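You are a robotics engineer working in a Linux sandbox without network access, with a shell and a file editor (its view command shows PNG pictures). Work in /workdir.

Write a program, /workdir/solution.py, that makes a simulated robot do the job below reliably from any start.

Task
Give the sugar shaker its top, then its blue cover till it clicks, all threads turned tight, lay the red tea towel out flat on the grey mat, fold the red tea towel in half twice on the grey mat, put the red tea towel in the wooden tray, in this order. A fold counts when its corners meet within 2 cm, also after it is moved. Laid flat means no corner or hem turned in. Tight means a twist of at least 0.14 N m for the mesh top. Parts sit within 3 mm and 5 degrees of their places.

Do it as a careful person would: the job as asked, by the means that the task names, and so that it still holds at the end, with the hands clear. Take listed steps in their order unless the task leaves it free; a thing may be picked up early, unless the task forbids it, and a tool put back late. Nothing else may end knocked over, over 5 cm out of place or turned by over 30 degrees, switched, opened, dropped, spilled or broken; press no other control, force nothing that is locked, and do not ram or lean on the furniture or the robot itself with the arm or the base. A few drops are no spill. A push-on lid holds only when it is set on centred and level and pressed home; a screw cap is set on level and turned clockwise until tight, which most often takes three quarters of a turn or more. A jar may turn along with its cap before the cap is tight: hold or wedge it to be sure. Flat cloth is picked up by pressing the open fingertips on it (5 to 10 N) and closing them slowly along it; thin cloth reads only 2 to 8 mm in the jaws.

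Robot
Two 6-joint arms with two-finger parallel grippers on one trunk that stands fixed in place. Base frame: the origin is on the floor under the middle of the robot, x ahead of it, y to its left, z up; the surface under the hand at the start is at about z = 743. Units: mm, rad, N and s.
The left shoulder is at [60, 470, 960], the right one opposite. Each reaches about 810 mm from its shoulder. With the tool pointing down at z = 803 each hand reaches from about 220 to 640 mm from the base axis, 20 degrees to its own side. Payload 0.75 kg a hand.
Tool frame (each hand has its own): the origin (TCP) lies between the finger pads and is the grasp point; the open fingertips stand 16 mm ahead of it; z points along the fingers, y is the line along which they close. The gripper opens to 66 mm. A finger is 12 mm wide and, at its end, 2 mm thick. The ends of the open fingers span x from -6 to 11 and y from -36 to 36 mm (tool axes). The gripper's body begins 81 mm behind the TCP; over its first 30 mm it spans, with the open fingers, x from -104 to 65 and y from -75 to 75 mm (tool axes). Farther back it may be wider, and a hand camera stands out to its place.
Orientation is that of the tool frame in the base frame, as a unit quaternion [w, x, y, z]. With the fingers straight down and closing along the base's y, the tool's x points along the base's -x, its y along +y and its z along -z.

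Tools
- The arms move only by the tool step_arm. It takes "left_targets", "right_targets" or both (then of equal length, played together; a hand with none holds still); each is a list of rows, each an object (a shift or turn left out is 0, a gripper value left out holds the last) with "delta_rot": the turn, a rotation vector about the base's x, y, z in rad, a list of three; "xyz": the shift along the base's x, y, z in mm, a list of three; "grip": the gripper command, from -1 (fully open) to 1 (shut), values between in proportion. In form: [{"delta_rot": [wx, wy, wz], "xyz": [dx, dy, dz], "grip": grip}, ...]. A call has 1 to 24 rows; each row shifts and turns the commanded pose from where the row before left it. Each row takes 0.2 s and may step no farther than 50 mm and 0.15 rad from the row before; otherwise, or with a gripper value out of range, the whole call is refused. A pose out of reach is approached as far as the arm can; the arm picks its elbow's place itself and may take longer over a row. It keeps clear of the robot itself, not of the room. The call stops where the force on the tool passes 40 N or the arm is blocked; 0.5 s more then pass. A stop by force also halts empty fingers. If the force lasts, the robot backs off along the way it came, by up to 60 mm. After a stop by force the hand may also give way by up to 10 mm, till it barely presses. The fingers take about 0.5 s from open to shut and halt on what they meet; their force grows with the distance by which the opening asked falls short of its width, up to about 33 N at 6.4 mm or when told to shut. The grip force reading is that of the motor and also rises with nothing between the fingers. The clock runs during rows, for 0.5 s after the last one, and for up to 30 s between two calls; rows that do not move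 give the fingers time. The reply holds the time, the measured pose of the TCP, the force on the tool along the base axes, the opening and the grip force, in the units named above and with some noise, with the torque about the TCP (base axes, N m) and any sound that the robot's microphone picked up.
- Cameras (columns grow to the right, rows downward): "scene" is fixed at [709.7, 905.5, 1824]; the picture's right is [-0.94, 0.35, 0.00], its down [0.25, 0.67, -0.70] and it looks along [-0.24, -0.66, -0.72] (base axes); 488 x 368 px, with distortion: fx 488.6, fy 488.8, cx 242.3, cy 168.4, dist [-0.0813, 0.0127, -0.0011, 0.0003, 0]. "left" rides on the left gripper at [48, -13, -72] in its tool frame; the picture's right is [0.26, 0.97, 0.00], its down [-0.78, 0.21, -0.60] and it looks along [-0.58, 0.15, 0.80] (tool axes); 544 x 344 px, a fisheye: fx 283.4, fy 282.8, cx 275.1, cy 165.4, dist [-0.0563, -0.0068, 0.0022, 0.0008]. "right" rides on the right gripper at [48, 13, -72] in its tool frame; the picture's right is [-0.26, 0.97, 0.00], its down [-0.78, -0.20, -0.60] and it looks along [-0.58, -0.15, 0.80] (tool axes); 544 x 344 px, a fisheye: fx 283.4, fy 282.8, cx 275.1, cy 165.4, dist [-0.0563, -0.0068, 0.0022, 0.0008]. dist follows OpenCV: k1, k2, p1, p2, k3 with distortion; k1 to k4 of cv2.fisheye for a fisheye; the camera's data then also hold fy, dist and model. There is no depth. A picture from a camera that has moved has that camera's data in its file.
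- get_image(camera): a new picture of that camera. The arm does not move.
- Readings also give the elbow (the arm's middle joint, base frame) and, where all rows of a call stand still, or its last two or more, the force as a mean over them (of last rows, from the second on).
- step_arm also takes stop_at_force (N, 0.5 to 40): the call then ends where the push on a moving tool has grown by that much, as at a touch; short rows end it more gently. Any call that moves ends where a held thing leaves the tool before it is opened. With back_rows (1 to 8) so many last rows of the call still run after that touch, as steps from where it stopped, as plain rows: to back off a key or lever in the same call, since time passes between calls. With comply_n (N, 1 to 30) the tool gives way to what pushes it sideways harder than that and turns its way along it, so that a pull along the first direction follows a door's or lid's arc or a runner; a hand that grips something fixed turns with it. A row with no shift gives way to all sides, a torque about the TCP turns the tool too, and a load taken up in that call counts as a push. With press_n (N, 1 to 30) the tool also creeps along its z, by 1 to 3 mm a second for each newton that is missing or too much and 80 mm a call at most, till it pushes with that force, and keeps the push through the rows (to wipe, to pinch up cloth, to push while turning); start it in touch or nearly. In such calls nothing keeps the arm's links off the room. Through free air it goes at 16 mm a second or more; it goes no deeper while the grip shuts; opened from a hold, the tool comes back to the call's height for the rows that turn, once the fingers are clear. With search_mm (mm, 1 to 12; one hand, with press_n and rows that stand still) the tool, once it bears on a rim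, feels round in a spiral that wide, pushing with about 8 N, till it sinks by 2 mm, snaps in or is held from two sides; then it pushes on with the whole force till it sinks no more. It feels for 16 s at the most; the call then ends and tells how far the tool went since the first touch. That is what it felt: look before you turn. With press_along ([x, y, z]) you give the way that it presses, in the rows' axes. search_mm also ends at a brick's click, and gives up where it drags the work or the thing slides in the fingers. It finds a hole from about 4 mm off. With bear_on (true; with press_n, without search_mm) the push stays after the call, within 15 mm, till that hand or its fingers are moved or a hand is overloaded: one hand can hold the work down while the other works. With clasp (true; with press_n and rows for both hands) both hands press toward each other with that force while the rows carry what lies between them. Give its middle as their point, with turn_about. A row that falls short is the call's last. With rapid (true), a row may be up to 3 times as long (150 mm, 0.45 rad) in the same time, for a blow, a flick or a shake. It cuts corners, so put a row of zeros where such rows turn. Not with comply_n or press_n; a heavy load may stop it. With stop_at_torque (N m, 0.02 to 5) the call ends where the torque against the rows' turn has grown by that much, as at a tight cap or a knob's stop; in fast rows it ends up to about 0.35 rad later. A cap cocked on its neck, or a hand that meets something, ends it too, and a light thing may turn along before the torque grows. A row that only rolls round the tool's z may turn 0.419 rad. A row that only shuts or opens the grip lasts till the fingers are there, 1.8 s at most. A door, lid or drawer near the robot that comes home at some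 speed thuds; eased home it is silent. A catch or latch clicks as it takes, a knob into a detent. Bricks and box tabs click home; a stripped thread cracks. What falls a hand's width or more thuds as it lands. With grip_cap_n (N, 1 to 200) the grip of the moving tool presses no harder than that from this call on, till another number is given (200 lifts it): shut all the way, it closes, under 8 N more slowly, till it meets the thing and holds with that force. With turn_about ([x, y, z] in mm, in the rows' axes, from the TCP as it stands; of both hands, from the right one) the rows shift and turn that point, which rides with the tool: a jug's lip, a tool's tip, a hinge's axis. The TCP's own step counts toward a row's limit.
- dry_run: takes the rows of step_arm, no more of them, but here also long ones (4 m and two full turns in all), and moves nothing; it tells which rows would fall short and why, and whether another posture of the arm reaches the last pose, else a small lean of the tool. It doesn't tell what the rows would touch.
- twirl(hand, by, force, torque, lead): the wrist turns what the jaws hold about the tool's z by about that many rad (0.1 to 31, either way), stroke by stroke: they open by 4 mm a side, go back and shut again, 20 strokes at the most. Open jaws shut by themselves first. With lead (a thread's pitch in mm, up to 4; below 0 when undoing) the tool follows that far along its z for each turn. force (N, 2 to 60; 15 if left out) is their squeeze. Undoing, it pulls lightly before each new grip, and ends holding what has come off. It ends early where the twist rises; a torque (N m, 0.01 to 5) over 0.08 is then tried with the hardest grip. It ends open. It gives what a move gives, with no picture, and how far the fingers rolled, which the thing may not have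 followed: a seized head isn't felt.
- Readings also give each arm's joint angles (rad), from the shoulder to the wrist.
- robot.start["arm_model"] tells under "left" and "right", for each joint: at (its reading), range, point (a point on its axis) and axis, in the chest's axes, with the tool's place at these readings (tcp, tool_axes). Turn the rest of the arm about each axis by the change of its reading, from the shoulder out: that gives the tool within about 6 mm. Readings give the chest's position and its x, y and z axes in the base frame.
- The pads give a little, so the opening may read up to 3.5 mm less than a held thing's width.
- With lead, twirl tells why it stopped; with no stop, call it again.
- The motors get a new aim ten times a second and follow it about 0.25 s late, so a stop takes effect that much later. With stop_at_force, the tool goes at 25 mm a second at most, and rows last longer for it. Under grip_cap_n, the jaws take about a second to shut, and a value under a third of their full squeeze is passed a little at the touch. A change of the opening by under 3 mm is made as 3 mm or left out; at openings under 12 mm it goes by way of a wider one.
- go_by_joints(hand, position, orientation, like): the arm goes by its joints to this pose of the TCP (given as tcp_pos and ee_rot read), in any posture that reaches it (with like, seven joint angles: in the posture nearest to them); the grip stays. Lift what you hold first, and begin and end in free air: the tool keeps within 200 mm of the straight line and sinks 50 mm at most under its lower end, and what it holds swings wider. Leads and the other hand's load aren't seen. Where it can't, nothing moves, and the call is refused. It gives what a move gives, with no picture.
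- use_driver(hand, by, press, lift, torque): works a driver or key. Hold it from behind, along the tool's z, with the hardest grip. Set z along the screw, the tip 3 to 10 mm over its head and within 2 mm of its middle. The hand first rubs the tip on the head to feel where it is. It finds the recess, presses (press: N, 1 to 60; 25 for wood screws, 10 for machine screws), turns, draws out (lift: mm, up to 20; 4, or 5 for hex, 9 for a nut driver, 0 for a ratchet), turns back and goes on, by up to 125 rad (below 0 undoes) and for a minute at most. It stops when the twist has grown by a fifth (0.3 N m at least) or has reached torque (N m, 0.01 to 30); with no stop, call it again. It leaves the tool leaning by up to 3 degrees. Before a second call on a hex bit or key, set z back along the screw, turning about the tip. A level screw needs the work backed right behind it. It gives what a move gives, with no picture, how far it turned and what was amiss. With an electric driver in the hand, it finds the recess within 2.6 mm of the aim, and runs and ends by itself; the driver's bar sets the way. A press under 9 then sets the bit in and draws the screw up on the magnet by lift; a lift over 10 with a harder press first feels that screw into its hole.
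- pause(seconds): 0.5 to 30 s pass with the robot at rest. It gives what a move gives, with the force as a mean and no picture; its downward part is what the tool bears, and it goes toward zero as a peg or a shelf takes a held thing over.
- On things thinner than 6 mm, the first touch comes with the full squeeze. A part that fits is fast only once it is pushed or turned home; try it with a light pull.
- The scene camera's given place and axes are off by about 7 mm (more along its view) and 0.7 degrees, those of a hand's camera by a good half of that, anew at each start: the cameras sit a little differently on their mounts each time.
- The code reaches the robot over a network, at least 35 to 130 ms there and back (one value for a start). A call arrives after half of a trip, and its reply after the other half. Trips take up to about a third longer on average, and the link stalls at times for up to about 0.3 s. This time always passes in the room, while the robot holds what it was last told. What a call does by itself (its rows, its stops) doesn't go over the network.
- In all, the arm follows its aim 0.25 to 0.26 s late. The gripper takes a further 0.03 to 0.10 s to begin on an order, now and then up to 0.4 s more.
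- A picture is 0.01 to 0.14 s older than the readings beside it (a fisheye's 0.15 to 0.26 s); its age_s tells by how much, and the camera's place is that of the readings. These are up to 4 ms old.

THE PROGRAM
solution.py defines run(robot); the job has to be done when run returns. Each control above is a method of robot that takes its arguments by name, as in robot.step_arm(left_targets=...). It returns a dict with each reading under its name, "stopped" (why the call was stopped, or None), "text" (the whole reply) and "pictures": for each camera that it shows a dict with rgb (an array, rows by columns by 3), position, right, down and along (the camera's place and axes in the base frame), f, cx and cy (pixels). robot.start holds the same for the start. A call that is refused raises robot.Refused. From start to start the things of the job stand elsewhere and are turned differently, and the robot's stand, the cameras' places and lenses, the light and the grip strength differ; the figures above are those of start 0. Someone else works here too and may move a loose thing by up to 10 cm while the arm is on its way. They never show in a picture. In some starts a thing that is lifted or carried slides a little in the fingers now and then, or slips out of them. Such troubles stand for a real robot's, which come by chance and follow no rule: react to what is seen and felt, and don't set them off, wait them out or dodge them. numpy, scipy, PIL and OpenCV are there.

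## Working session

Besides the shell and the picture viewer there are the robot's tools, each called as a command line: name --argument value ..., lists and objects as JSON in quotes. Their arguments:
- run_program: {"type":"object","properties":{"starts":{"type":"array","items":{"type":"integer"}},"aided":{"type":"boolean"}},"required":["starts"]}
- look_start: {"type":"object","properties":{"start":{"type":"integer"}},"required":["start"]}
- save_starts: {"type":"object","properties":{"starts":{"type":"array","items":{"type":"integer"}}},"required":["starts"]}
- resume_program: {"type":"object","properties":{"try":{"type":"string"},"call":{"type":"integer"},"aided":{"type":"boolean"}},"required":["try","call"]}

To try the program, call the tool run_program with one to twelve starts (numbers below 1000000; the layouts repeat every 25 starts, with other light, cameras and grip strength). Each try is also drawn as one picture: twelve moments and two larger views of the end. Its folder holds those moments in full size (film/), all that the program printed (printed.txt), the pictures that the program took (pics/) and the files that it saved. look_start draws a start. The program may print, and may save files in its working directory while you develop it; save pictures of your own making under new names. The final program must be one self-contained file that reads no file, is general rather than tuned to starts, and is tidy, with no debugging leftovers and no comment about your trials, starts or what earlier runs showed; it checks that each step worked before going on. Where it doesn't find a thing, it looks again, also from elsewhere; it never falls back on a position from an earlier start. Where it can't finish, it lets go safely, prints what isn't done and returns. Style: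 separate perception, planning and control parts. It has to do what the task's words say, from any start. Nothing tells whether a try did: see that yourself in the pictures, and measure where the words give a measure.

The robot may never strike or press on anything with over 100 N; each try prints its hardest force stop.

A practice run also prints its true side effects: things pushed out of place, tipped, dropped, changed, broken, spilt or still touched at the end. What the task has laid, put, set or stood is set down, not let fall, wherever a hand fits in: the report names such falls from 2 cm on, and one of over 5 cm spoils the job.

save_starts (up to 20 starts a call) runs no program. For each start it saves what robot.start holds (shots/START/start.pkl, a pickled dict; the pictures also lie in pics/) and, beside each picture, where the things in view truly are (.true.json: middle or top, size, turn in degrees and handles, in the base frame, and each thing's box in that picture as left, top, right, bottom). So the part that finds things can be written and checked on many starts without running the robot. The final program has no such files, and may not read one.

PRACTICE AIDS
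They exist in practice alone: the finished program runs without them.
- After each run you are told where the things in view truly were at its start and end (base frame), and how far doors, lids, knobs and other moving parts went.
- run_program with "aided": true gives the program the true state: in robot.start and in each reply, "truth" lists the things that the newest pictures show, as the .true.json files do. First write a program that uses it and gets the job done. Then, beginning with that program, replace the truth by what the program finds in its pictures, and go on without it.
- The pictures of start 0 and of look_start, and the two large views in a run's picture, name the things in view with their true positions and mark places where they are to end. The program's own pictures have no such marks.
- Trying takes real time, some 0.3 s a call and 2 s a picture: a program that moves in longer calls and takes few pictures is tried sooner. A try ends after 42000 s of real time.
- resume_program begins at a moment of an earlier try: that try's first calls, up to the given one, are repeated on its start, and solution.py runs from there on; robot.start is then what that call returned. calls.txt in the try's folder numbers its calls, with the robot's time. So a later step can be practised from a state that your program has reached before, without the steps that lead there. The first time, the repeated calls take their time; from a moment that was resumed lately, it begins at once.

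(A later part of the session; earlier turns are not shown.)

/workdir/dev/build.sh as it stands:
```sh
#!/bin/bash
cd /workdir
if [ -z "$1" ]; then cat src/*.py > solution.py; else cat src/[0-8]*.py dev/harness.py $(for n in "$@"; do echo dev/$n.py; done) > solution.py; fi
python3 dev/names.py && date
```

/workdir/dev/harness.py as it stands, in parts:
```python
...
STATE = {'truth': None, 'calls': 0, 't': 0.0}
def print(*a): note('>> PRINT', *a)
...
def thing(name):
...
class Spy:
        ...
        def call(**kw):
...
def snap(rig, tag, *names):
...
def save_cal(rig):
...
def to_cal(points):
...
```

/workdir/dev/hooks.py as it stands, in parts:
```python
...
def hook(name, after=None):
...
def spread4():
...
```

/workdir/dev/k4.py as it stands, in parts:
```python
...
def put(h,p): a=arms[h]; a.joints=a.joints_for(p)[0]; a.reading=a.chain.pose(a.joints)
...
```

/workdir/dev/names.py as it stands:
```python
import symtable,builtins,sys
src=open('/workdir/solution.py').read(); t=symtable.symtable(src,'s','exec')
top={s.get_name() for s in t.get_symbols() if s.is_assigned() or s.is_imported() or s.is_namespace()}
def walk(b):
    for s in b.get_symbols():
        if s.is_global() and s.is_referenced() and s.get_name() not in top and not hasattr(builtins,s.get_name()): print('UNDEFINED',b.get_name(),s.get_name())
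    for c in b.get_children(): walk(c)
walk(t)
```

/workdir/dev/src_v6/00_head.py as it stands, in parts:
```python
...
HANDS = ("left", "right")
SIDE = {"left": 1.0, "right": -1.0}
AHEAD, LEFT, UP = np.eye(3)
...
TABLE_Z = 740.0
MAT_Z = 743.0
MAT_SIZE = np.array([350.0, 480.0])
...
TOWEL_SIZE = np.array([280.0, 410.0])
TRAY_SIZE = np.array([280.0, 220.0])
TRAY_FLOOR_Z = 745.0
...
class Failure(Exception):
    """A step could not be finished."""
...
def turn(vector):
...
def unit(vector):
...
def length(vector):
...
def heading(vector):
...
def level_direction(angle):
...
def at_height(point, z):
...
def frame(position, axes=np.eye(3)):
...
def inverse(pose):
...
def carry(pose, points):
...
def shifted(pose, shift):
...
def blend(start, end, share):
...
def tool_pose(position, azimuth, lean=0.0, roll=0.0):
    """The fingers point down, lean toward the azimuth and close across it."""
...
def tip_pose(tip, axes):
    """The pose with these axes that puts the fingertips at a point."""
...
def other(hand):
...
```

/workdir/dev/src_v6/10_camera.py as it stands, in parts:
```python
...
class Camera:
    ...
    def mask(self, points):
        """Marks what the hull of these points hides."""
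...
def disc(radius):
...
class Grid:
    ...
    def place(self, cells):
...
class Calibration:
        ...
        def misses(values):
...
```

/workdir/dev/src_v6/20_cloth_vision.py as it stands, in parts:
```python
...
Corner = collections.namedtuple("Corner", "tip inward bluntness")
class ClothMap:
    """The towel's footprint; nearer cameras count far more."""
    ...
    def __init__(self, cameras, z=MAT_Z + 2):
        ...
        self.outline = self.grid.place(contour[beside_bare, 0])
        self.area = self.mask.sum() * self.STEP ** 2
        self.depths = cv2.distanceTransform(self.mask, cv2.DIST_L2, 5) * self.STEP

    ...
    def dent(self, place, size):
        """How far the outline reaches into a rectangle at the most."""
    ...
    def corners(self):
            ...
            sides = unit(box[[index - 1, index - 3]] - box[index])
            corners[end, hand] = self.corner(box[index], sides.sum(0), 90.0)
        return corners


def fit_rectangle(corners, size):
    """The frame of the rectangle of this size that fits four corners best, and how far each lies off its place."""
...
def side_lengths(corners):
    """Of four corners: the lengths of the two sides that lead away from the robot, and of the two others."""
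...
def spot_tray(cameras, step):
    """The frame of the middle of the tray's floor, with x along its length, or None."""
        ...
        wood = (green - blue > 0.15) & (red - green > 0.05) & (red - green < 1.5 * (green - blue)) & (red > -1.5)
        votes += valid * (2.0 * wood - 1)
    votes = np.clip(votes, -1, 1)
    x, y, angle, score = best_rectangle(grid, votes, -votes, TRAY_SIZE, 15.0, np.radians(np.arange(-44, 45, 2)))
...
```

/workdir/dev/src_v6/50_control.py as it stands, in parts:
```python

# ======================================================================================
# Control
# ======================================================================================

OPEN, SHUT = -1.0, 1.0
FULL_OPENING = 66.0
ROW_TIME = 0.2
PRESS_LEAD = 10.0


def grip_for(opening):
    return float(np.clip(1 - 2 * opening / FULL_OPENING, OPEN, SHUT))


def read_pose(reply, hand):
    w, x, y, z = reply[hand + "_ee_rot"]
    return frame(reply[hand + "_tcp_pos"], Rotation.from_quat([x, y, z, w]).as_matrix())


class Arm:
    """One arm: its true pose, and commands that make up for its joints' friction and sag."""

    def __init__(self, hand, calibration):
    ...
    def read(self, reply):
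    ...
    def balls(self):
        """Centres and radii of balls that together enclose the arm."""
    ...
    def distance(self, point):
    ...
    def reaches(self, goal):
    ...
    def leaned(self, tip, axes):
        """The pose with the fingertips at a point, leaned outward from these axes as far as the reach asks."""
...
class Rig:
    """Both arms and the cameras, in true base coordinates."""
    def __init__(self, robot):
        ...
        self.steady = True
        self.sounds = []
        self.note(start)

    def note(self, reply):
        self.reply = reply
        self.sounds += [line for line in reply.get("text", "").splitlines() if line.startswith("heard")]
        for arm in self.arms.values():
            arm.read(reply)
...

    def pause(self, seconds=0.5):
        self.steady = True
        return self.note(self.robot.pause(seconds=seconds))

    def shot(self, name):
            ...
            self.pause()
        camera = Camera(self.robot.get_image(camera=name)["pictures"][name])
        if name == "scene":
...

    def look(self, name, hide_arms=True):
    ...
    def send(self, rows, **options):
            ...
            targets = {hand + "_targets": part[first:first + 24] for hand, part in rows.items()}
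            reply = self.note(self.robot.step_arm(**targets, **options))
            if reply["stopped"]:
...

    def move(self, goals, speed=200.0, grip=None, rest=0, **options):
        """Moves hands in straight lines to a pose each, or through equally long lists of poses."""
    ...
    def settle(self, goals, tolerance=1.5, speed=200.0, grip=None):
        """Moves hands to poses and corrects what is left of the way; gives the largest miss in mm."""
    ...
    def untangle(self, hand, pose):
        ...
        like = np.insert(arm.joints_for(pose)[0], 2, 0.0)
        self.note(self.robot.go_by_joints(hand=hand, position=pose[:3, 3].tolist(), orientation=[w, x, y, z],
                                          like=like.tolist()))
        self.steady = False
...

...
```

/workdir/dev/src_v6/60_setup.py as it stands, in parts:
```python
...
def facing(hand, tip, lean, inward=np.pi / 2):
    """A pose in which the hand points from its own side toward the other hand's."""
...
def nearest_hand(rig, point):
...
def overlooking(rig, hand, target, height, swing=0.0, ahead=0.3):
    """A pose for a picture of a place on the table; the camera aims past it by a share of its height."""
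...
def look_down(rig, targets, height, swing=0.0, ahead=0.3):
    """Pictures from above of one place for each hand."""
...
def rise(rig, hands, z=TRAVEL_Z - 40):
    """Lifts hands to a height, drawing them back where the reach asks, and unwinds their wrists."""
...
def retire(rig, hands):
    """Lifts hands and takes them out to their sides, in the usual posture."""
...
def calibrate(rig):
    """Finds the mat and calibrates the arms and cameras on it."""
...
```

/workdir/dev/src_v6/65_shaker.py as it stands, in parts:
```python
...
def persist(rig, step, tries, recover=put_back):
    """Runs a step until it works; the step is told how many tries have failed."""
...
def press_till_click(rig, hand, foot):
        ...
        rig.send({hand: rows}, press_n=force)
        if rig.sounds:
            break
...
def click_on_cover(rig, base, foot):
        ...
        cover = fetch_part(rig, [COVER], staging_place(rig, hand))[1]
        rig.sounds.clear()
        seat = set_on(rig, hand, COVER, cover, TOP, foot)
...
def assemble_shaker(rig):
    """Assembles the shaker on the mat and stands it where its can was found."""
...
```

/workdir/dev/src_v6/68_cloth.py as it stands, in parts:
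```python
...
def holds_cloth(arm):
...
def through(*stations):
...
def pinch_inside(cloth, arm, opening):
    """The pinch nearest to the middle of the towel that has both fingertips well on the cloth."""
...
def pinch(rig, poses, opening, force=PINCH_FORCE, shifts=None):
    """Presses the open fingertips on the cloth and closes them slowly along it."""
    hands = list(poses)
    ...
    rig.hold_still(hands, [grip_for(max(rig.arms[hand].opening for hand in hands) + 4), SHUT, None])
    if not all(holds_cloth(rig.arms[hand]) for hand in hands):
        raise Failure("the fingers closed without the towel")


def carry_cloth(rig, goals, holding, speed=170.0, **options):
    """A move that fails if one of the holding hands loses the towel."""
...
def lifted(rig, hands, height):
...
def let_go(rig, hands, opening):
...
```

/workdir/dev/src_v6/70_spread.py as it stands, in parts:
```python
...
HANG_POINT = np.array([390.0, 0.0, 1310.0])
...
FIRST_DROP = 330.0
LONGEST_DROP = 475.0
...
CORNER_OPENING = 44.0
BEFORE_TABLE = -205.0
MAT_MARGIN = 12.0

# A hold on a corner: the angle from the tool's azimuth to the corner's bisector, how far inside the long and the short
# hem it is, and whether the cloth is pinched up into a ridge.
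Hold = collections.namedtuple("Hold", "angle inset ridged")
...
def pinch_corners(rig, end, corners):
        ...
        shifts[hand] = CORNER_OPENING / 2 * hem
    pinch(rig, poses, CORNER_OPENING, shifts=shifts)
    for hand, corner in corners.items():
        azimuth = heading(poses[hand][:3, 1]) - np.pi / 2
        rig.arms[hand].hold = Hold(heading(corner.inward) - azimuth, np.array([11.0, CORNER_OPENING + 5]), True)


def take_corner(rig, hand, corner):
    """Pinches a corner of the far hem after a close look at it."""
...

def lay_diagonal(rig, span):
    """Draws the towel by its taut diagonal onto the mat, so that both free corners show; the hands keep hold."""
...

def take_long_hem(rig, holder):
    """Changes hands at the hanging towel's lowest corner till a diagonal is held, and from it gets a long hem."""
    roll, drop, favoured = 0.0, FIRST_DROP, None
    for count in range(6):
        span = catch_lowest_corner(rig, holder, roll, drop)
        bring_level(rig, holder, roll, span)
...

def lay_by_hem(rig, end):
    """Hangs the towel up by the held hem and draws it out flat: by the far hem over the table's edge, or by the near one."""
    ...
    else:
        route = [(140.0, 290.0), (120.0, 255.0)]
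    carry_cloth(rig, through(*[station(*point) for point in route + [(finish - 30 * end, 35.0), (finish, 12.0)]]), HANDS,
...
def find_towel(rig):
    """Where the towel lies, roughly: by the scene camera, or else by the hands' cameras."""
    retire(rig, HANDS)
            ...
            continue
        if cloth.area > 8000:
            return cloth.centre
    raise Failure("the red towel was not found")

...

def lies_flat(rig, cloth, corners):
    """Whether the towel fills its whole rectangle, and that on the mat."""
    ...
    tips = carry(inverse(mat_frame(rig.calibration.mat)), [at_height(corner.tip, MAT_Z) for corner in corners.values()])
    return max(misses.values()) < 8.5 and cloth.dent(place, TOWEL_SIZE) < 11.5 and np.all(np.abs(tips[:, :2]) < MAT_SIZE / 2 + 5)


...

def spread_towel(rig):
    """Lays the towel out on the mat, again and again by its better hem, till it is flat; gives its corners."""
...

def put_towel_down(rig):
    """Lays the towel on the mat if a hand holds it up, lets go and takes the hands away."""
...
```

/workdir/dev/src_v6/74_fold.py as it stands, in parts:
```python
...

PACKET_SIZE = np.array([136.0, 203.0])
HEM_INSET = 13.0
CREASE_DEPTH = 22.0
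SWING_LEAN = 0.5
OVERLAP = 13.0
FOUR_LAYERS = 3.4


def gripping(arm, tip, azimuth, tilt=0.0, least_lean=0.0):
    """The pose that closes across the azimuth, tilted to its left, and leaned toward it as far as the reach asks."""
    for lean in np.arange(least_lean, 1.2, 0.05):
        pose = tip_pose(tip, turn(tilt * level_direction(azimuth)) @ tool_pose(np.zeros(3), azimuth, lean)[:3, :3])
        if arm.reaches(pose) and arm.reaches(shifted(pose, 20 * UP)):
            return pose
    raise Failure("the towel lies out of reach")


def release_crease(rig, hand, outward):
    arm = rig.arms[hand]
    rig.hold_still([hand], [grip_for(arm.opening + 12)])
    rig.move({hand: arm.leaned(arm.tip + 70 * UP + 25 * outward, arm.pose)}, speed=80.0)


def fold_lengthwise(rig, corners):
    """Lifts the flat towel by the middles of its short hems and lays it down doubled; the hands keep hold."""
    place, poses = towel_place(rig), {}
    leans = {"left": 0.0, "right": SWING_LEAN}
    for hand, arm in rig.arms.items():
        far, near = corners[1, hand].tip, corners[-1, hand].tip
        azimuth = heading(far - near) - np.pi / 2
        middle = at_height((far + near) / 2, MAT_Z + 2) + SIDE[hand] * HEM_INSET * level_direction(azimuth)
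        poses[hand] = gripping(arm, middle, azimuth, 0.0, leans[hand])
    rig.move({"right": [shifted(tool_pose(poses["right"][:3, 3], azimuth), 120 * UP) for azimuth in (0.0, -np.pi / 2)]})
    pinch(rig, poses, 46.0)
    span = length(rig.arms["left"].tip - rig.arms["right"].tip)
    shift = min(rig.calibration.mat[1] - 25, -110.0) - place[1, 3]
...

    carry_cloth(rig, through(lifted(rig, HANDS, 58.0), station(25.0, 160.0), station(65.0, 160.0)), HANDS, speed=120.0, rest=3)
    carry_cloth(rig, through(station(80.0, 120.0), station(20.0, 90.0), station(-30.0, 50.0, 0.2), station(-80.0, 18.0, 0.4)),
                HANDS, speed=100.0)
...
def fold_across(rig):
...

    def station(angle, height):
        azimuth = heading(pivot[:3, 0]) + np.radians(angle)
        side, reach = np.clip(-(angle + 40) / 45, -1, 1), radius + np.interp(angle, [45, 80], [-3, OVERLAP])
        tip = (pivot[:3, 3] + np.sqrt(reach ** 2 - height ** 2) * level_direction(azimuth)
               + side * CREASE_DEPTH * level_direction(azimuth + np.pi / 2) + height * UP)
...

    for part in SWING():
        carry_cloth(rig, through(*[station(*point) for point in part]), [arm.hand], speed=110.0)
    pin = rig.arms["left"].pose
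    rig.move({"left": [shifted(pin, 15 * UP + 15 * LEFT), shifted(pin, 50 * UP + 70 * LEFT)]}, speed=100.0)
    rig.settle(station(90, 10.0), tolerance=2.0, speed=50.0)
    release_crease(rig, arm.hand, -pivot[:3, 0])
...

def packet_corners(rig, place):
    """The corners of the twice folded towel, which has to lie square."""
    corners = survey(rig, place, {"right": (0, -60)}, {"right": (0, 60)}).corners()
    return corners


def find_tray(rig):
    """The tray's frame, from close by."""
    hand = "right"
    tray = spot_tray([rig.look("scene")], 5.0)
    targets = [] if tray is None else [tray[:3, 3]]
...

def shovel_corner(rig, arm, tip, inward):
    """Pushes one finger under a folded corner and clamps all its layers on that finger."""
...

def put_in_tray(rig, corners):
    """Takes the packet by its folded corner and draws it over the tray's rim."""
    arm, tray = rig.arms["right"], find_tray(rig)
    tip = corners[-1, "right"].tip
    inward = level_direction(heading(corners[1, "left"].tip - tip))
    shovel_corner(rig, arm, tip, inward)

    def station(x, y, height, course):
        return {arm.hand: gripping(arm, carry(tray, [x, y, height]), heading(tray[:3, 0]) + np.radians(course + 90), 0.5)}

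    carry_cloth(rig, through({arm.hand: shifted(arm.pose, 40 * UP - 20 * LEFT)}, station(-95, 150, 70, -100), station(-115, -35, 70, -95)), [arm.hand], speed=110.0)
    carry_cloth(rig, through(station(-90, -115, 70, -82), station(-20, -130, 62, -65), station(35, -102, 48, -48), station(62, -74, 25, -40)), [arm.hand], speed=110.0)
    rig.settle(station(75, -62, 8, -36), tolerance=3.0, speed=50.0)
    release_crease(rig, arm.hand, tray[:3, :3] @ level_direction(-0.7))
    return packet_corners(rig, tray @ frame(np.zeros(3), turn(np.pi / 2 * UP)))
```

```bash
cd /workdir && python3 - <<'E'
def edit(p,*pairs):
    s=open(p).read()
    for a,b in pairs:
        if isinstance(a,tuple):
            i=s.index(a[0]); j=s.index(a[1],i) if a[1] else len(s); s=s[:i]+b+s[j:]
        else:
            assert s.count(a)==1,(p,a,s.count(a)); s=s.replace(a,b)
    open(p,'w').write(s)
edit('src/20_cloth_vision.py',
('''            corners[end, hand] = self.corner(box[index], sides.sum(0), 90.0)''',
'''            nearest = self.outline[np.argmin(length(self.outline - box[index]))]
            corners[end, hand] = self.corner(nearest, sides.sum(0), 70.0)'''),
('''        self.area = self.mask.sum() * self.STEP ** 2
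''','''        self.share = self.mask.sum() * self.STEP ** 2 / TOWEL_SIZE.prod()
'''),
('''        votes += valid * (2.0 * wood - 1)
''','''        red_cloth = ((red + blue - 2 * green > 0.2) & (red - green > 0.3)).astype(np.uint8)
        covered = cv2.morphologyEx(cv2.morphologyEx(red_cloth, cv2.MORPH_OPEN, disc(1)), cv2.MORPH_CLOSE, disc(13 / step))
        votes += valid * np.where(covered, 0.3, 2.0 * wood - 1)
'''))
edit('src/50_control.py',
('''    def note(self, reply):
        self.reply = reply
        self.sounds += [line for line in reply.get("text", "").splitlines() if line.startswith("heard")]
''','''    def call(self, control, **arguments):
        try:
            return getattr(self.robot, control)(**arguments)
        except self.robot.Refused as refusal:
            raise Failure(f"the robot refused a call: {refusal}") from refusal

    def note(self, reply):
        self.clicked |= any(line.startswith("heard") and ("snap" in line or "click" in line)
                            for line in reply.get("text", "").splitlines())
'''),
("        self.sounds = []\n","        self.clicked = False\n"),
("self.robot.pause(seconds=seconds)",'self.call("pause", seconds=seconds)'),
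("self.robot.get_image(camera=name)",'self.call("get_image", camera=name)'),
("self.robot.step_arm(**targets, **options)",'self.call("step_arm", **targets, **options)'),
('''self.note(self.robot.go_by_joints(hand=hand, position=pose[:3, 3].tolist(), orientation=[w, x, y, z],
                                          like=like.tolist()))''','''self.note(self.call("go_by_joints", hand=hand, position=pose[:3, 3].tolist(), orientation=[w, x, y, z],
                            like=like.tolist()))'''))
s=open('src/65_shaker.py').read().replace("rig.sounds.clear()","rig.clicked = False").replace("rig.sounds","rig.clicked"); open('src/65_shaker.py','w').write(s)
edit('src/68_cloth.py',
('"""Presses the open fingertips on the cloth and closes them slowly along it."""','"""Presses the open fingertips on the cloth and closes them slowly along it; lets go again unless all hands hold it."""'),
('''    if not all(holds_cloth(rig.arms[hand]) for hand in hands):
        raise Failure("the fingers closed without the towel")
''','''    held = all(holds_cloth(rig.arms[hand]) for hand in hands)
    if not held:
        let_go(rig, hands, opening)
    return held
'''))
edit('src/70_spread.py',
('''    pinch(rig, poses, CORNER_OPENING, shifts=shifts)
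    for hand, corner in corners.items():
        azimuth = heading(poses[hand][:3, 1]) - np.pi / 2
        rig.arms[hand].hold = Hold(heading(corner.inward) - azimuth, np.array([11.0, CORNER_OPENING + 5]), True)
''','''    if not pinch(rig, poses, CORNER_OPENING, shifts=shifts):
        return False
    for hand, corner in corners.items():
        azimuth = heading(poses[hand][:3, 1]) - np.pi / 2
        rig.arms[hand].hold = Hold(heading(corner.inward) - azimuth, np.array([11.0, CORNER_OPENING + 5]), True)
    return True
'''),
(('def take_corner(','def lay_diagonal('),'''def take_corner(rig, hand, corner, ends=(1, 1, 1)):
    """Pinches a corner after a close look at it; the ends say along which of its hems each try closes."""
    for end in ends:
        corner = ClothMap(look_down(rig, {hand: corner.tip + 30 * corner.inward}, 200.0)).corner(corner.tip, corner.inward)
        if pinch_corners(rig, end, {hand: corner}):
            return
    raise Failure("the fingers closed without the towel")


def lift_towel(rig, place):
    """Picks the towel up, a heap by its middle and else by a corner, and hangs it up; gives the hand and the drop."""
    hand = nearest_hand(rig, place)
    arm, drop = rig.arms[hand], FIRST_DROP
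    retire(rig, [other(hand)])
    cloth = ClothMap([look_down(rig, {hand: place}, 320.0, swing, ahead)[0] for swing, ahead in ((-0.4, 0.1), (0.4, 0.4))],
                     MAT_Z + 10)
    if cloth.share < 0.04:
        raise Failure("the towel is not where it was seen")
    if cloth.share > 0.48 or not pinch(rig, {hand: pinch_inside(cloth, arm, 44.0)}, 44.0):
        corner = min(cloth.corners().values(), key=lambda corner: corner.bluntness + abs(arm.distance(corner.tip) - 420) / 15)
        take_corner(rig, hand, corner, (1, -1, 1))
        drop = LONGEST_DROP
    carry_cloth(rig, {hand: [lifted(rig, [hand], 130.0)[hand],
                             facing(hand, at_height((arm.tip + HANG_POINT) / 2, 1150.0), 1.0, 1.2),
                             hanging(hand, 1.5, 0.0)]}, [hand])
    return hand, drop


'''),
('def take_long_hem(rig, holder):','def take_long_hem(rig, holder, drop):'),
('    roll, drop, favoured = 0.0, FIRST_DROP, None\n','    roll, favoured = 0.0, None\n'),
('for count in range(6):\n        span','for count in range(7):\n        span'),
('route = [(140.0, 290.0), (120.0, 255.0)]','route = [(min(220.0, 650.0 - place[0, 3]), 285.0), (125.0, 245.0), (40.0, 185.0)]'),
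('"""Where the towel lies, roughly: by','"""A rough map of the towel: by'),
('''        if cloth.area > 8000:
            return cloth.centre
''','''        if cloth.share > 0.07:
            return cloth
'''),
('''    return max(misses.values()) < 8.5 and cloth.dent(place, TOWEL_SIZE) < 11.5 and np.all(np.abs(tips[:, :2]) < MAT_SIZE / 2 + 5)
''','''    return (max(misses.values()) < 9.5 and bluntest(corners) < DOG_EAR and cloth.dent(place, TOWEL_SIZE) < 11.5
            and np.all(np.abs(tips[:, :2]) < MAT_SIZE / 2 + 5))
'''),
('def lies_flat(','''def bluntest(corners):
    return max(corner.bluntness for corner in corners.values())


def lies_flat('''),
('MAT_MARGIN = 12.0\n','MAT_MARGIN = 12.0\nDOG_EAR = 12.0\n'),
(('def spread_towel(','def put_towel_down('),'''def smooth_towel(rig):
    """Lays the opened towel out by its better hem till it is flat; gives its corners, or None if that does not help."""
    end, dog_ears = 1, 0
    for tries_left in range(6, -1, -1):
        cloth = survey(rig, towel_place(rig), *({hand: (x, SIDE[hand] * y) for hand in HANDS} for x, y in ((115, 185), (-125, 165))))
        corners = cloth.corners()
        if lies_flat(rig, cloth, corners):
            return corners
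        flaws = hem_flaws(corners)
        end = end if flaws[end] + 8 < flaws[-end] else -end
        dog_ears += bluntest(corners) >= DOG_EAR
        if not tries_left or flaws[end] > 45 or dog_ears > 3:
            return None
        if pinch_corners(rig, end, {hand: corners[end, hand] for hand in HANDS}):
            lay_by_hem(rig, end)


def spread_towel(rig):
    """Lays the towel out flat on the mat; gives its corners."""
    for count in range(3):
        cloth = find_towel(rig)
        if count or cloth.share < 0.8 or length(cloth.centre - towel_place(rig)[:2, 3]) > 60:
            take_long_hem(rig, *lift_towel(rig, cloth.centre))
            lay_by_hem(rig, 1)
        corners = smooth_towel(rig)
        if corners is not None:
            return corners
    raise Failure("the towel did not come to lie flat")


'''))
edit('src/74_fold.py',
(('PACKET_SIZE =','def release_crease'),'''PACKET_SIZE = np.array([136.0, 203.0])
HEM_INSET = 13.0
CREASE_DEPTH = 22.0
SWING_LEAN = 0.5
THICK_GRIP = 2.8

# The second fold, as legs of angles round the crease's middle (degrees), heights, and reaches beyond its half length.
SWING = (((-90, 60, -3), (-88, 135, -3), (-60, 140, -3), (-25, 130, -3)),
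         ((10, 115, -3), (45, 105, -3), (65, 85, 4), (77, 48, 10)))
SWING_END = (90, 10, 18)

# The way of the packet's folded corner in the tray's frame, as legs of places and courses (degrees); the packet trails
# behind it and so turns along the tray.
SLED = (((-95, 150, 70, -100), (-112, -30, 70, -95)),
        ((-88, -108, 70, -82), (-20, -122, 62, -65), (35, -98, 48, -48), (62, -70, 25, -40)))
SLED_END = (75, -58, 8, -36)


def tilted(azimuth, tilt, lean=0.0):
    """A tool's axes that close across the azimuth, lean toward it and are tilted to its left."""
    return turn(tilt * level_direction(azimuth)) @ tool_pose(np.zeros(3), azimuth, lean)[:3, :3]


def gripping(arm, tip, azimuth, tilt=0.0, least_lean=0.0):
    """The tilted pose with the fingertips at a point that leans no more than the reach asks."""
    for lean in np.arange(least_lean, 1.2, 0.05):
        pose = tip_pose(tip, tilted(azimuth, tilt, lean))
        if arm.reaches(pose) and arm.reaches(shifted(pose, 20 * UP)):
            return pose
    raise Failure("the towel lies out of reach")


'''),
('''    pinch(rig, poses, 46.0)
''','''    if not pinch(rig, poses, 46.0):
        raise Failure("the fingers closed without the towel")
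'''),
('station(25.0, 160.0), station(65.0, 160.0)), HANDS','station(25.0, 160.0), station(95.0, 150.0)), HANDS'),
('through(station(80.0, 120.0), station(20.0, 90.0), station(-30.0, 50.0, 0.2),','through(station(50.0, 118.0), station(5.0, 85.0), station(-35.0, 50.0, 0.2),'),
('''    def station(angle, height):''','''    def station(angle, height, beyond):'''),
('''        side, reach = np.clip(-(angle + 40) / 45, -1, 1), radius + np.interp(angle, [45, 80], [-3, OVERLAP])
        tip = (pivot[:3, 3] + np.sqrt(reach ** 2 - height ** 2)''','''        side = np.clip(-(angle + 40) / 45, -1, 1)
        tip = (pivot[:3, 3] + np.sqrt((radius + beyond) ** 2 - height ** 2)'''),
('''    for part in SWING():
        carry_cloth(rig, through(*[station(*point) for point in part]), [arm.hand], speed=110.0)''','''    for leg in SWING:
        carry_cloth(rig, through(*[station(*point) for point in leg]), [arm.hand], speed=110.0)'''),
('rig.settle(station(90, 10.0), tolerance','rig.settle(station(*SWING_END), tolerance'),
(('def packet_corners(','def find_tray('),'''def packet_corners(rig, place):
    """The corners of the twice folded towel, which has to lie square in the given frame."""
    corners = survey(rig, place, {"right": (0, -60)}, {"right": (0, 60)}).corners()
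    sides = np.array(sorted(side_lengths(corners), key=np.mean))
    if np.abs(sides - PACKET_SIZE[:, None]).max() > 30:
        raise Failure("the folded towel does not lie square")
    return corners


'''),
(('def find_tray(','def shovel_corner('),'''def find_tray(rig, hint=None):
    """The tray's frame, from close by."""
    hand = "right"
    tray = spot_tray([rig.look("scene")], 5.0) if hint is None else hint
    targets = [] if tray is None else [tray[:3, 3]]
    for target in targets + [np.array([x, -450.0, TABLE_Z]) for x in (420.0, 600.0)]:
        for _ in range(3):
            tray = spot_tray([look_down(rig, {hand: target}, 330.0, swing, ahead)[0]
                              for swing, ahead in ((-0.4, 0.1), (0.4, 0.4))], 3.0)
            if tray is None:
                break
            if length((tray[:3, 3] - target)[:2]) < 45:
                return tray
            target = tray[:3, 3]
    raise Failure("the wooden tray was not found")


'''),
(('def put_in_tray(',None),'''def put_in_tray(rig, corners):
    """Takes the packet by its folded corner and draws it over the tray's rim; gives the tray's frame."""
    arm, tray = rig.arms["right"], find_tray(rig)
    tip = corners[-1, "right"].tip
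    shovel_corner(rig, arm, tip, level_direction(heading(corners[1, "left"].tip - tip)))
    if arm.opening < THICK_GRIP:
        raise Failure("the fingers did not get the whole corner of the folded towel")

    def station(x, y, height, course):
        return {arm.hand: arm.leaned(carry(tray, [x, y, height]), tilted(heading(tray[:3, 0]) + np.radians(course + 90), 0.5))}

    carry_cloth(rig, {arm.hand: shifted(arm.pose, 40 * UP - 20 * LEFT)}, [arm.hand], speed=110.0)
    for leg in SLED:
        carry_cloth(rig, through(*[station(*point) for point in leg]), [arm.hand], speed=110.0)
    rig.settle(station(*SLED_END), tolerance=3.0, speed=50.0)
    outward = tray[:3, :3] @ level_direction(np.radians(SLED_END[3]))
    rig.move({arm.hand: shifted(arm.pose, 8 * UP + 4 * outward)}, speed=15.0, grip=grip_for(36.0), rest=1)
    rig.move({arm.hand: [arm.leaned(arm.tip + shift, arm.pose) for shift in (8 * UP + 12 * outward, 80 * UP + 25 * outward)]},
             speed=80.0)
    return tray


def check_tray(rig, tray):
    """Looks whether the packet lies square and within the tray's rim."""
    tray = find_tray(rig, tray)
    corners = packet_corners(rig, tray @ frame(np.zeros(3), turn(np.pi / 2 * UP)))
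    tips = carry(inverse(tray), [at_height(corner.tip, TRAY_FLOOR_Z) for corner in corners.values()])
    if np.any(np.abs(tips[:, :2]) > TRAY_SIZE / 2 + 5):
        raise Failure("the folded towel does not lie within the tray")


def fold_and_store(rig):
    fold_lengthwise(rig, spread_towel(rig))
    corners = packet_corners(rig, fold_across(rig))
    check_tray(rig, put_in_tray(rig, corners))
'''))
open('src/90_run.py','w').write('''

# ======================================================================================
# The job
# ======================================================================================

def run(robot):
    rig = Rig(robot)
    steps = [("get ready", lambda: persist(rig, lambda count: calibrate(rig), 2)),
             ("give the sugar shaker its top and its cover", lambda: assemble_shaker(rig)),
             ("lay out and fold the red tea towel and put it in the tray",
              lambda: persist(rig, lambda count: fold_and_store(rig), 8, put_towel_down))]
    try:
        while steps:
            steps[0][1]()
            del steps[0]
        retire(rig, HANDS)
    except Failure as failure:
        print("Stopped:", failure)
    for name, _ in steps:
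        print("Not done:", name)
''')
E
cat > dev/k14.py <<'E'
from k4 import *
lib.slide_fingers=lambda *a,**k:None
Rig.roll=lambda *a,**k:None
Rig.settle=lambda s,g,**k:s.move(g)
lib.survey=lambda rig,place,*st:(rise(rig,['right'],860.),[rig.move({h:overlooking(rig,h,carry(place,[*p,0]),230.) for h,p in s.items()}) for s in st],types.SimpleNamespace(corners=lambda:0))[2]
lib.look_down=lambda rig,t,h,*a:rig.move({k:overlooking(rig,k,v,h) for k,v in t.items()})
lib.ClothMap=lambda *a:types.SimpleNamespace(corner=lambda p,i:Corner(p[:2],i,0))
_mv=Rig.move
def clear_move(self,goals,**k):
    n=len(next(iter(goals.values()))) if isinstance(next(iter(goals.values())),list) else 1
    worst=(999,); lean=0
    for i in range(n):
        g={h:(v[i] if isinstance(v,list) else v) for h,v in goals.items()}; p0={h:arms[h].pose for h in g}
        for s in np.linspace(0.2,1,5):
            _mv(self,{h:blend(p0[h],g[h],s) for h in g})
            (a,ra),(b,rb)=arms['left'].balls(),arms['right'].balls(); d=length(a[:,None]-b)-ra[:,None]-rb
            worst=min(worst,(round(d.min()),np.unravel_index(d.argmin(),d.shape),arms['right'].tip.round().tolist()))
        if sys._getframe(2).f_code.co_name in SHOW: print('    ',sys._getframe(2).f_code.co_name,[(h[0],arms[h].tip.round().tolist(),round(float(np.arccos(-arms[h].pose[2,2])),2)) for h in g])
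    if worst[0]<10: print('  close',sys._getframe(1).f_code.co_name,worst)
    return {'stopped':None}
SHOW=('fold_lengthwise','lay_by_hem')
Rig.move=clear_move
for mat,tr in (([443,-60,0],[-44,-420]),([443,40,0],[-20,-370]),([493,-110,0],[-20,-420])):
  for yaw in (0.17,):
    print(mat,yaw); rig.calibration.mat=np.array(mat,float); pl=towel_place(rig)
    for h in HANDS: put(h,overlooking(rig,h,carry(pl,[-125,SIDE[h]*165,0]),230.)); arms[h].opening=3
    cs={(e,h):Corner(carry(pl,[e*140,SIDE[h]*205,0])[:2],unit([-e,-SIDE[h]]),0) for e in (1,-1) for h in HANDS}
    if mat[0]>450:
        pinch_corners(rig,-1,{h:cs[-1,h] for h in HANDS}); lay_by_hem(rig,-1)
    fold_lengthwise(rig,cs); pk=fold_across(rig); print('  lean',np.arccos(-arms['right'].pose[2,2]),pk[:3,3])
    lib.survey(rig,pk,{'right':(0,-60)})
    lib.find_tray=lambda rig:frame([mat[0]+tr[0],mat[1]+tr[1],745],turn(yaw*UP))
    put_in_tray(rig,{(e,h):Corner(carry(pk,[e*68,SIDE[h]*101,0])[:2],None,0) for e in (1,-1) for h in HANDS})
E
dev/build.sh; cd dev; python3 k14.py
```

```text
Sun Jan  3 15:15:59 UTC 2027
[443, -60, 0] 0.17
     fold_lengthwise [('l', [420.0, 155.0, 795.0], 0.0), ('r', [420.0, -229.0, 795.0], 0.5)]
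     fold_lengthwise [('l', [420.0, 155.0, 745.0], 0.0), ('r', [420.0, -229.0, 745.0], 0.5)]
     fold_lengthwise [('l', [420.0, 155.0, 803.0], 0.0), ('r', [420.0, -229.0, 803.0], 0.5)]
     fold_lengthwise [('l', [445.0, 82.0, 903.0], 0.0), ('r', [445.0, -302.0, 903.0], 0.5)]
     fold_lengthwise [('l', [515.0, 82.0, 893.0], 0.25), ('r', [515.0, -302.0, 893.0], 0.5)]
     fold_lengthwise [('l', [470.0, 82.0, 861.0], 0.0), ('r', [470.0, -302.0, 861.0], 0.5)]
     fold_lengthwise [('l', [425.0, 82.0, 828.0], 0.0), ('r', [425.0, -302.0, 828.0], 0.5)]
     fold_lengthwise [('l', [385.0, 82.0, 793.0], 0.2), ('r', [385.0, -302.0, 793.0], 0.5)]
     fold_lengthwise [('l', [340.0, 82.0, 761.0], 0.4), ('r', [340.0, -302.0, 761.0], 0.5)]
     fold_lengthwise [('l', [320.0, 82.0, 751.0], 0.4), ('r', [320.0, -302.0, 751.0], 0.5)]
  close carry_cloth (-8, (np.int64(20), np.int64(17)), [369.0, 69.0, 798.0])
  close fold_across (-4, (np.int64(20), np.int64(17)), [364.0, 76.0, 791.0])
  lean 0.6295434221717934 [366.    -8.51 743.  ]
[443, 40, 0] 0.17
     fold_lengthwise [('l', [420.0, 209.0, 795.0], 0.0), ('r', [420.0, -175.0, 795.0], 0.5)]
     fold_lengthwise [('l', [420.0, 209.0, 745.0], 0.0), ('r', [420.0, -175.0, 745.0], 0.5)]
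     fold_lengthwise [('l', [420.0, 209.0, 803.0], 0.0), ('r', [420.0, -175.0, 803.0], 0.5)]
     fold_lengthwise [('l', [445.0, 82.0, 903.0], 0.0), ('r', [445.0, -302.0, 903.0], 0.5)]
     fold_lengthwise [('l', [515.0, 82.0, 893.0], 0.25), ('r', [515.0, -302.0, 893.0], 0.5)]
     fold_lengthwise [('l', [470.0, 82.0, 861.0], 0.0), ('r', [470.0, -302.0, 861.0], 0.5)]
     fold_lengthwise [('l', [425.0, 82.0, 828.0], 0.0), ('r', [425.0, -302.0, 828.0], 0.5)]
     fold_lengthwise [('l', [385.0, 82.0, 793.0], 0.2), ('r', [385.0, -302.0, 793.0], 0.5)]
     fold_lengthwise [('l', [340.0, 82.0, 761.0], 0.4), ('r', [340.0, -302.0, 793.0], 0.5)]
     fold_lengthwise [('l', [320.0, 82.0, 751.0], 0.4), ('r', [320.0, -302.0, 793.0], 0.5)]
  close carry_cloth (-8, (np.int64(20), np.int64(17)), [369.0, 69.0, 798.0])
  close fold_across (-4, (np.int64(20), np.int64(17)), [364.0, 76.0, 791.0])
  lean 0.6295434230857699 [366.   -8.5 743. ]
[493, -110, 0] 0.17
     lay_by_hem [('l', [339.0, 91.0, 815.0], 0.0), ('r', [339.0, -265.0, 815.0], 0.0)]
     lay_by_hem [('l', [461.0, 69.0, 973.0], 0.1), ('r', [461.0, -243.0, 973.0], 0.0)]
     lay_by_hem [('l', [461.0, 69.0, 1053.0], 0.3), ('r', [461.0, -243.0, 1053.0], 0.0)]
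     lay_by_hem [('l', [661.0, 69.0, 1028.0], 0.9), ('r', [661.0, -243.0, 1028.0], 0.55)]
     lay_by_hem [('l', [606.0, 69.0, 988.0], 0.65), ('r', [606.0, -243.0, 988.0], 0.25)]
     lay_by_hem [('l', [521.0, 69.0, 928.0], 0.25), ('r', [521.0, -243.0, 928.0], 0.0)]
     lay_by_hem [('l', [371.0, 69.0, 778.0], 0.0), ('r', [371.0, -243.0, 778.0], 0.0)]
     lay_by_hem [('l', [341.0, 69.0, 755.0], 0.0), ('r', [341.0, -243.0, 755.0], 0.0)]
     lay_by_hem [('l', [341.0, 69.0, 747.0], 0.0), ('r', [341.0, -243.0, 747.0], 0.0)]
     fold_lengthwise [('l', [470.0, 105.0, 795.0], 0.0), ('r', [470.0, -279.0, 795.0], 0.5)]
     fold_lengthwise [('l', [470.0, 105.0, 745.0], 0.0), ('r', [470.0, -279.0, 745.0], 0.5)]
     fold_lengthwise [('l', [470.0, 105.0, 803.0], 0.0), ('r', [470.0, -279.0, 803.0], 0.5)]
     fold_lengthwise [('l', [495.0, 57.0, 903.0], 0.25), ('r', [495.0, -327.0, 903.0], 0.5)]
     fold_lengthwise [('l', [565.0, 57.0, 893.0], 0.7), ('r', [565.0, -327.0, 893.0], 0.5)]
     fold_lengthwise [('l', [520.0, 57.0, 861.0], 0.3), ('r', [520.0, -327.0, 861.0], 0.5)]
     fold_lengthwise [('l', [475.0, 57.0, 828.0], 0.05), ('r', [475.0, -327.0, 828.0], 0.5)]
     fold_lengthwise [('l', [435.0, 57.0, 793.0], 0.2), ('r', [435.0, -327.0, 793.0], 0.5)]
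     fold_lengthwise [('l', [390.0, 57.0, 761.0], 0.4), ('r', [390.0, -327.0, 761.0], 0.5)]
     fold_lengthwise [('l', [370.0, 57.0, 751.0], 0.4), ('r', [370.0, -327.0, 751.0], 0.5)]
  close carry_cloth (-8, (np.int64(20), np.int64(17)), [419.0, 44.0, 798.0])
  close fold_across (-4, (np.int64(20), np.int64(17)), [414.0, 51.0, 791.0])
  lean 0.6295456015084681 [416.  -33.5 743. ]
```

```bash
cd /workdir && cat > dev/x9.py <<'E'
def ctext(c): return [(k.tip.round().astype(int).tolist(), round(float(k.bluntness))) for k in c.values()]
def truth_line():
    if not STATE['truth']: return ''
    t = thing('red tea towel'); return f"TRUE {cs()} {sides()} top {t['top_z']} open {t['lies_open']} spread {spread4()}"
_corners = ClothMap.corners
def _logged_corners(self):
    c = _corners(self)
    place, misses = fit_rectangle(c, TOWEL_SIZE)
    extra = f"miss {max(misses.values()):.0f} dent {self.dent(place, TOWEL_SIZE):.0f}" if self.share > 0.7 else ''
    note('>> SURVEY', extra, [round(float(k.bluntness)) for k in c.values()], [x.round().tolist() for x in side_lengths(c)], truth_line()); return c
ClothMap.corners = _logged_corners
hook('flaps', lambda r, cam, *a: f"{ {h: round(float(v), 2) for h, v in r[1].items()} }")
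hook('smooth_towel', lambda r, *a: 'FLAT' if r else 'gave up')
hook('fold_lengthwise', lambda r, rig, *a: (STATE['truth'] and snap(rig, 'strip', 'scene'), 'STRIP ' + truth_line())[1])
hook('pin_end', lambda r, rig, *a: (STATE['truth'] and snap(rig, 'pin', 'left'), str(rig.arms['left'].tip.round()) + truth_line())[1])
hook('shovel_corner', lambda r, rig, *a: (STATE['truth'] and snap(rig, 'shovel', 'right'), f"w{rig.arms['right'].opening} " + truth_line())[1])
hook('find_tray', lambda r, rig, *a: f"{r[:2, 3]} {np.degrees(heading(r[:3, 0])):.0f}" + (f" true {to_cal(np.array(thing('wooden tray')['centre'], float))[:2]} {thing('wooden tray')['yaw'] + 90:.0f}" if STATE['truth'] else ''))
hook('check_tray', lambda *a: 'DONE')
hook('put_towel_down')
_note = Rig.note
def _limited(self, reply):
    if STATE['t'] > LIMIT: raise KeyboardInterrupt('time')
    return _note(self, reply)
Rig.note = _limited
LIMIT = 520
def experiment(robot):
    rig = Rig(robot); calibrate(rig); save_cal(rig)
    persist(rig, lambda count: fold_and_store(rig), 8, put_towel_down)
    retire(rig, HANDS)
E
sed -i 's/^hook(.pinch., lambda r, rig, poses, \*a: f"aim/hook("pinch", lambda r, rig, poses, *a: f"{r} aim/' dev/hooks.py; cat dev/hooks.py; dev/build.sh hooks x9
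python3 - <<'E'
import json,glob
for s in range(25):
    d={}
    for f in glob.glob(f'/workdir/shots/{s}/pics/*.true.json'):
        j=json.load(open(f)); j=j if isinstance(j,list) else j.get('things',j)
        for t in j: d[t['name']]=t
    g=lambda n:[round(v) for v in (d[n].get('centre') or d[n].get('top'))[:2]] if n in d else None
    print(s,g('grey mat'),g('wooden tray'),round(d['wooden tray']['yaw']+90) if 'wooden tray' in d else '',g('red tea towel'),g('shaker can'))
E
```

```text
def corners():
    return to_cal(np.array(thing('red tea towel')['own_corners'], float))
def cs(): return corners().astype(int).tolist()
def hook(name, after=None):
    f = globals()[name]
    def g(*a, **k):
        try:
            r = f(*a, **k)
        except Failure as e:
            note('>> <', name, 'FAILED', e); raise
        note('>> <', name, after(r, *a) if after else '')
        return r
    globals()[name] = g
def grips(rig, look=True):
    if look and STATE['truth']: snap(rig, 'truth', 'scene')
    out = []
    for h, a in rig.arms.items():
        if a.opening < 30:
            d = length(corners() - a.tip) if STATE['truth'] else np.zeros(1)
            out.append(f"{h[0]}:w{a.opening} tip{a.tip.astype(int)} c{d.argmin()}@{d.min():.0f}")
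    return ' '.join(out)
def run_number():
    import re
    return int(re.search(r'/(\d+)_[^/]*$', os.getcwd()).group(1))
def tell(rig, tag, *cams):
    snap(rig, tag, *(cams or ('scene',)))
    t = thing('red tea towel')
    note('>>', tag, cs(), 'top', t['top_z'], 'open', t['lies_open'], grips(rig, False))
def named_corners():
    c = corners(); m = c.mean(0)
    return {(f, h): int(np.argmax((c - m)[:, 0] * (1 if f == 'far' else -1) + (c - m)[:, 1] * SIDE[h])) for f in ('far', 'near') for h in HANDS}
V = open('/workdir/dev/variant').read().split()
def spread4():
    c = corners(); return max(length(a - b) for a in c for b in c).round(1)
def pairs():
    c = corners(); return (c[0] - c[1]).round().tolist(), (c[3] - c[2]).round().tolist()
def sides():
    c = corners(); return length(c - np.roll(c, -1, 0)).round().astype(int).tolist()
def finger_pose(point, axes, opening):
    s = -np.sign(axes[2, 1]) or 1.0
    return frame(np.asarray(point, float) - axes[:3, :3] @ (TIP + [0, s * opening / 2, 0]), axes[:3, :3])
hook("pinch", lambda r, rig, poses, *a: f"{r} aim {[carry(p, TIP).astype(int) for p in poses.values()]} lean {[round(float(np.arccos(-p[2,2])),2) for p in poses.values()]} {grips(rig)}")
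hook('catch_lowest_corner', lambda r, rig, *a: f"span {r:.0f} {grips(rig)}")
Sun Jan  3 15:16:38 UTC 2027
0 [443, -60] [399, -454] 4 [428, 341] [610, -385]
1 [443, 40] [411, -356] 1 [428, 441] [684, -273]
2 [443, -60] [414, -475] 1 [428, 341] [715, -313]
3 [443, -60] [422, -446] 1 [428, 341] [628, -389]
4 [443, -60] [414, -473] -2 [428, 341] [657, -384]
5 [443, -60] [414, -457] -4 [428, 341] [658, -365]
6 [443, -60] [409, -456] -3 [428, 341] [650, -357]
7 [443, -60] [402, -469] 4 [428, 341] [717, -346]
8 [443, -60] [403, -449] 0 [428, 341] [701, -293]
9 [443, -60] [403, -433] 0 [428, 341] [617, -393]
10 [443, -60] [408, -473] -10 [428, 341] [689, -367]
11 [443, -60] [408, -452] -1 [428, 341] [625, -351]
12 [443, 40] [407, -376] 5 [428, 441] [699, -238]
13 [493, -110] [463, -532] -1 [478, 291] [654, -432]
14 [443, -60] [405, -459] -6 [428, 341] [638, -397]
15 [443, -60] [419, -444] -3 [428, 341] [699, -345]
16 [443, -60] [414, -444] 5 [428, 341] [717, -352]
17 [443, -60] [408, -430] 0 [428, 341] [686, -259]
18 [443, -60] [409, -445] -3 [428, 341] [714, -275]
19 [443, 40] [423, -376] 1 [428, 441] [636, -298]
20 [443, -60] [418, -440] -1 [428, 341] [713, -286]
21 [443, -60] [408, -450] -9 [428, 341] [643, -390]
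22 [443, -60] [409, -454] 4 [428, 341] [729, -315]
23 [443, 40] None  [428, 441] [667, -305]
24 [443, 40] [415, -365] 5 [428, 441] [734, -231]
```

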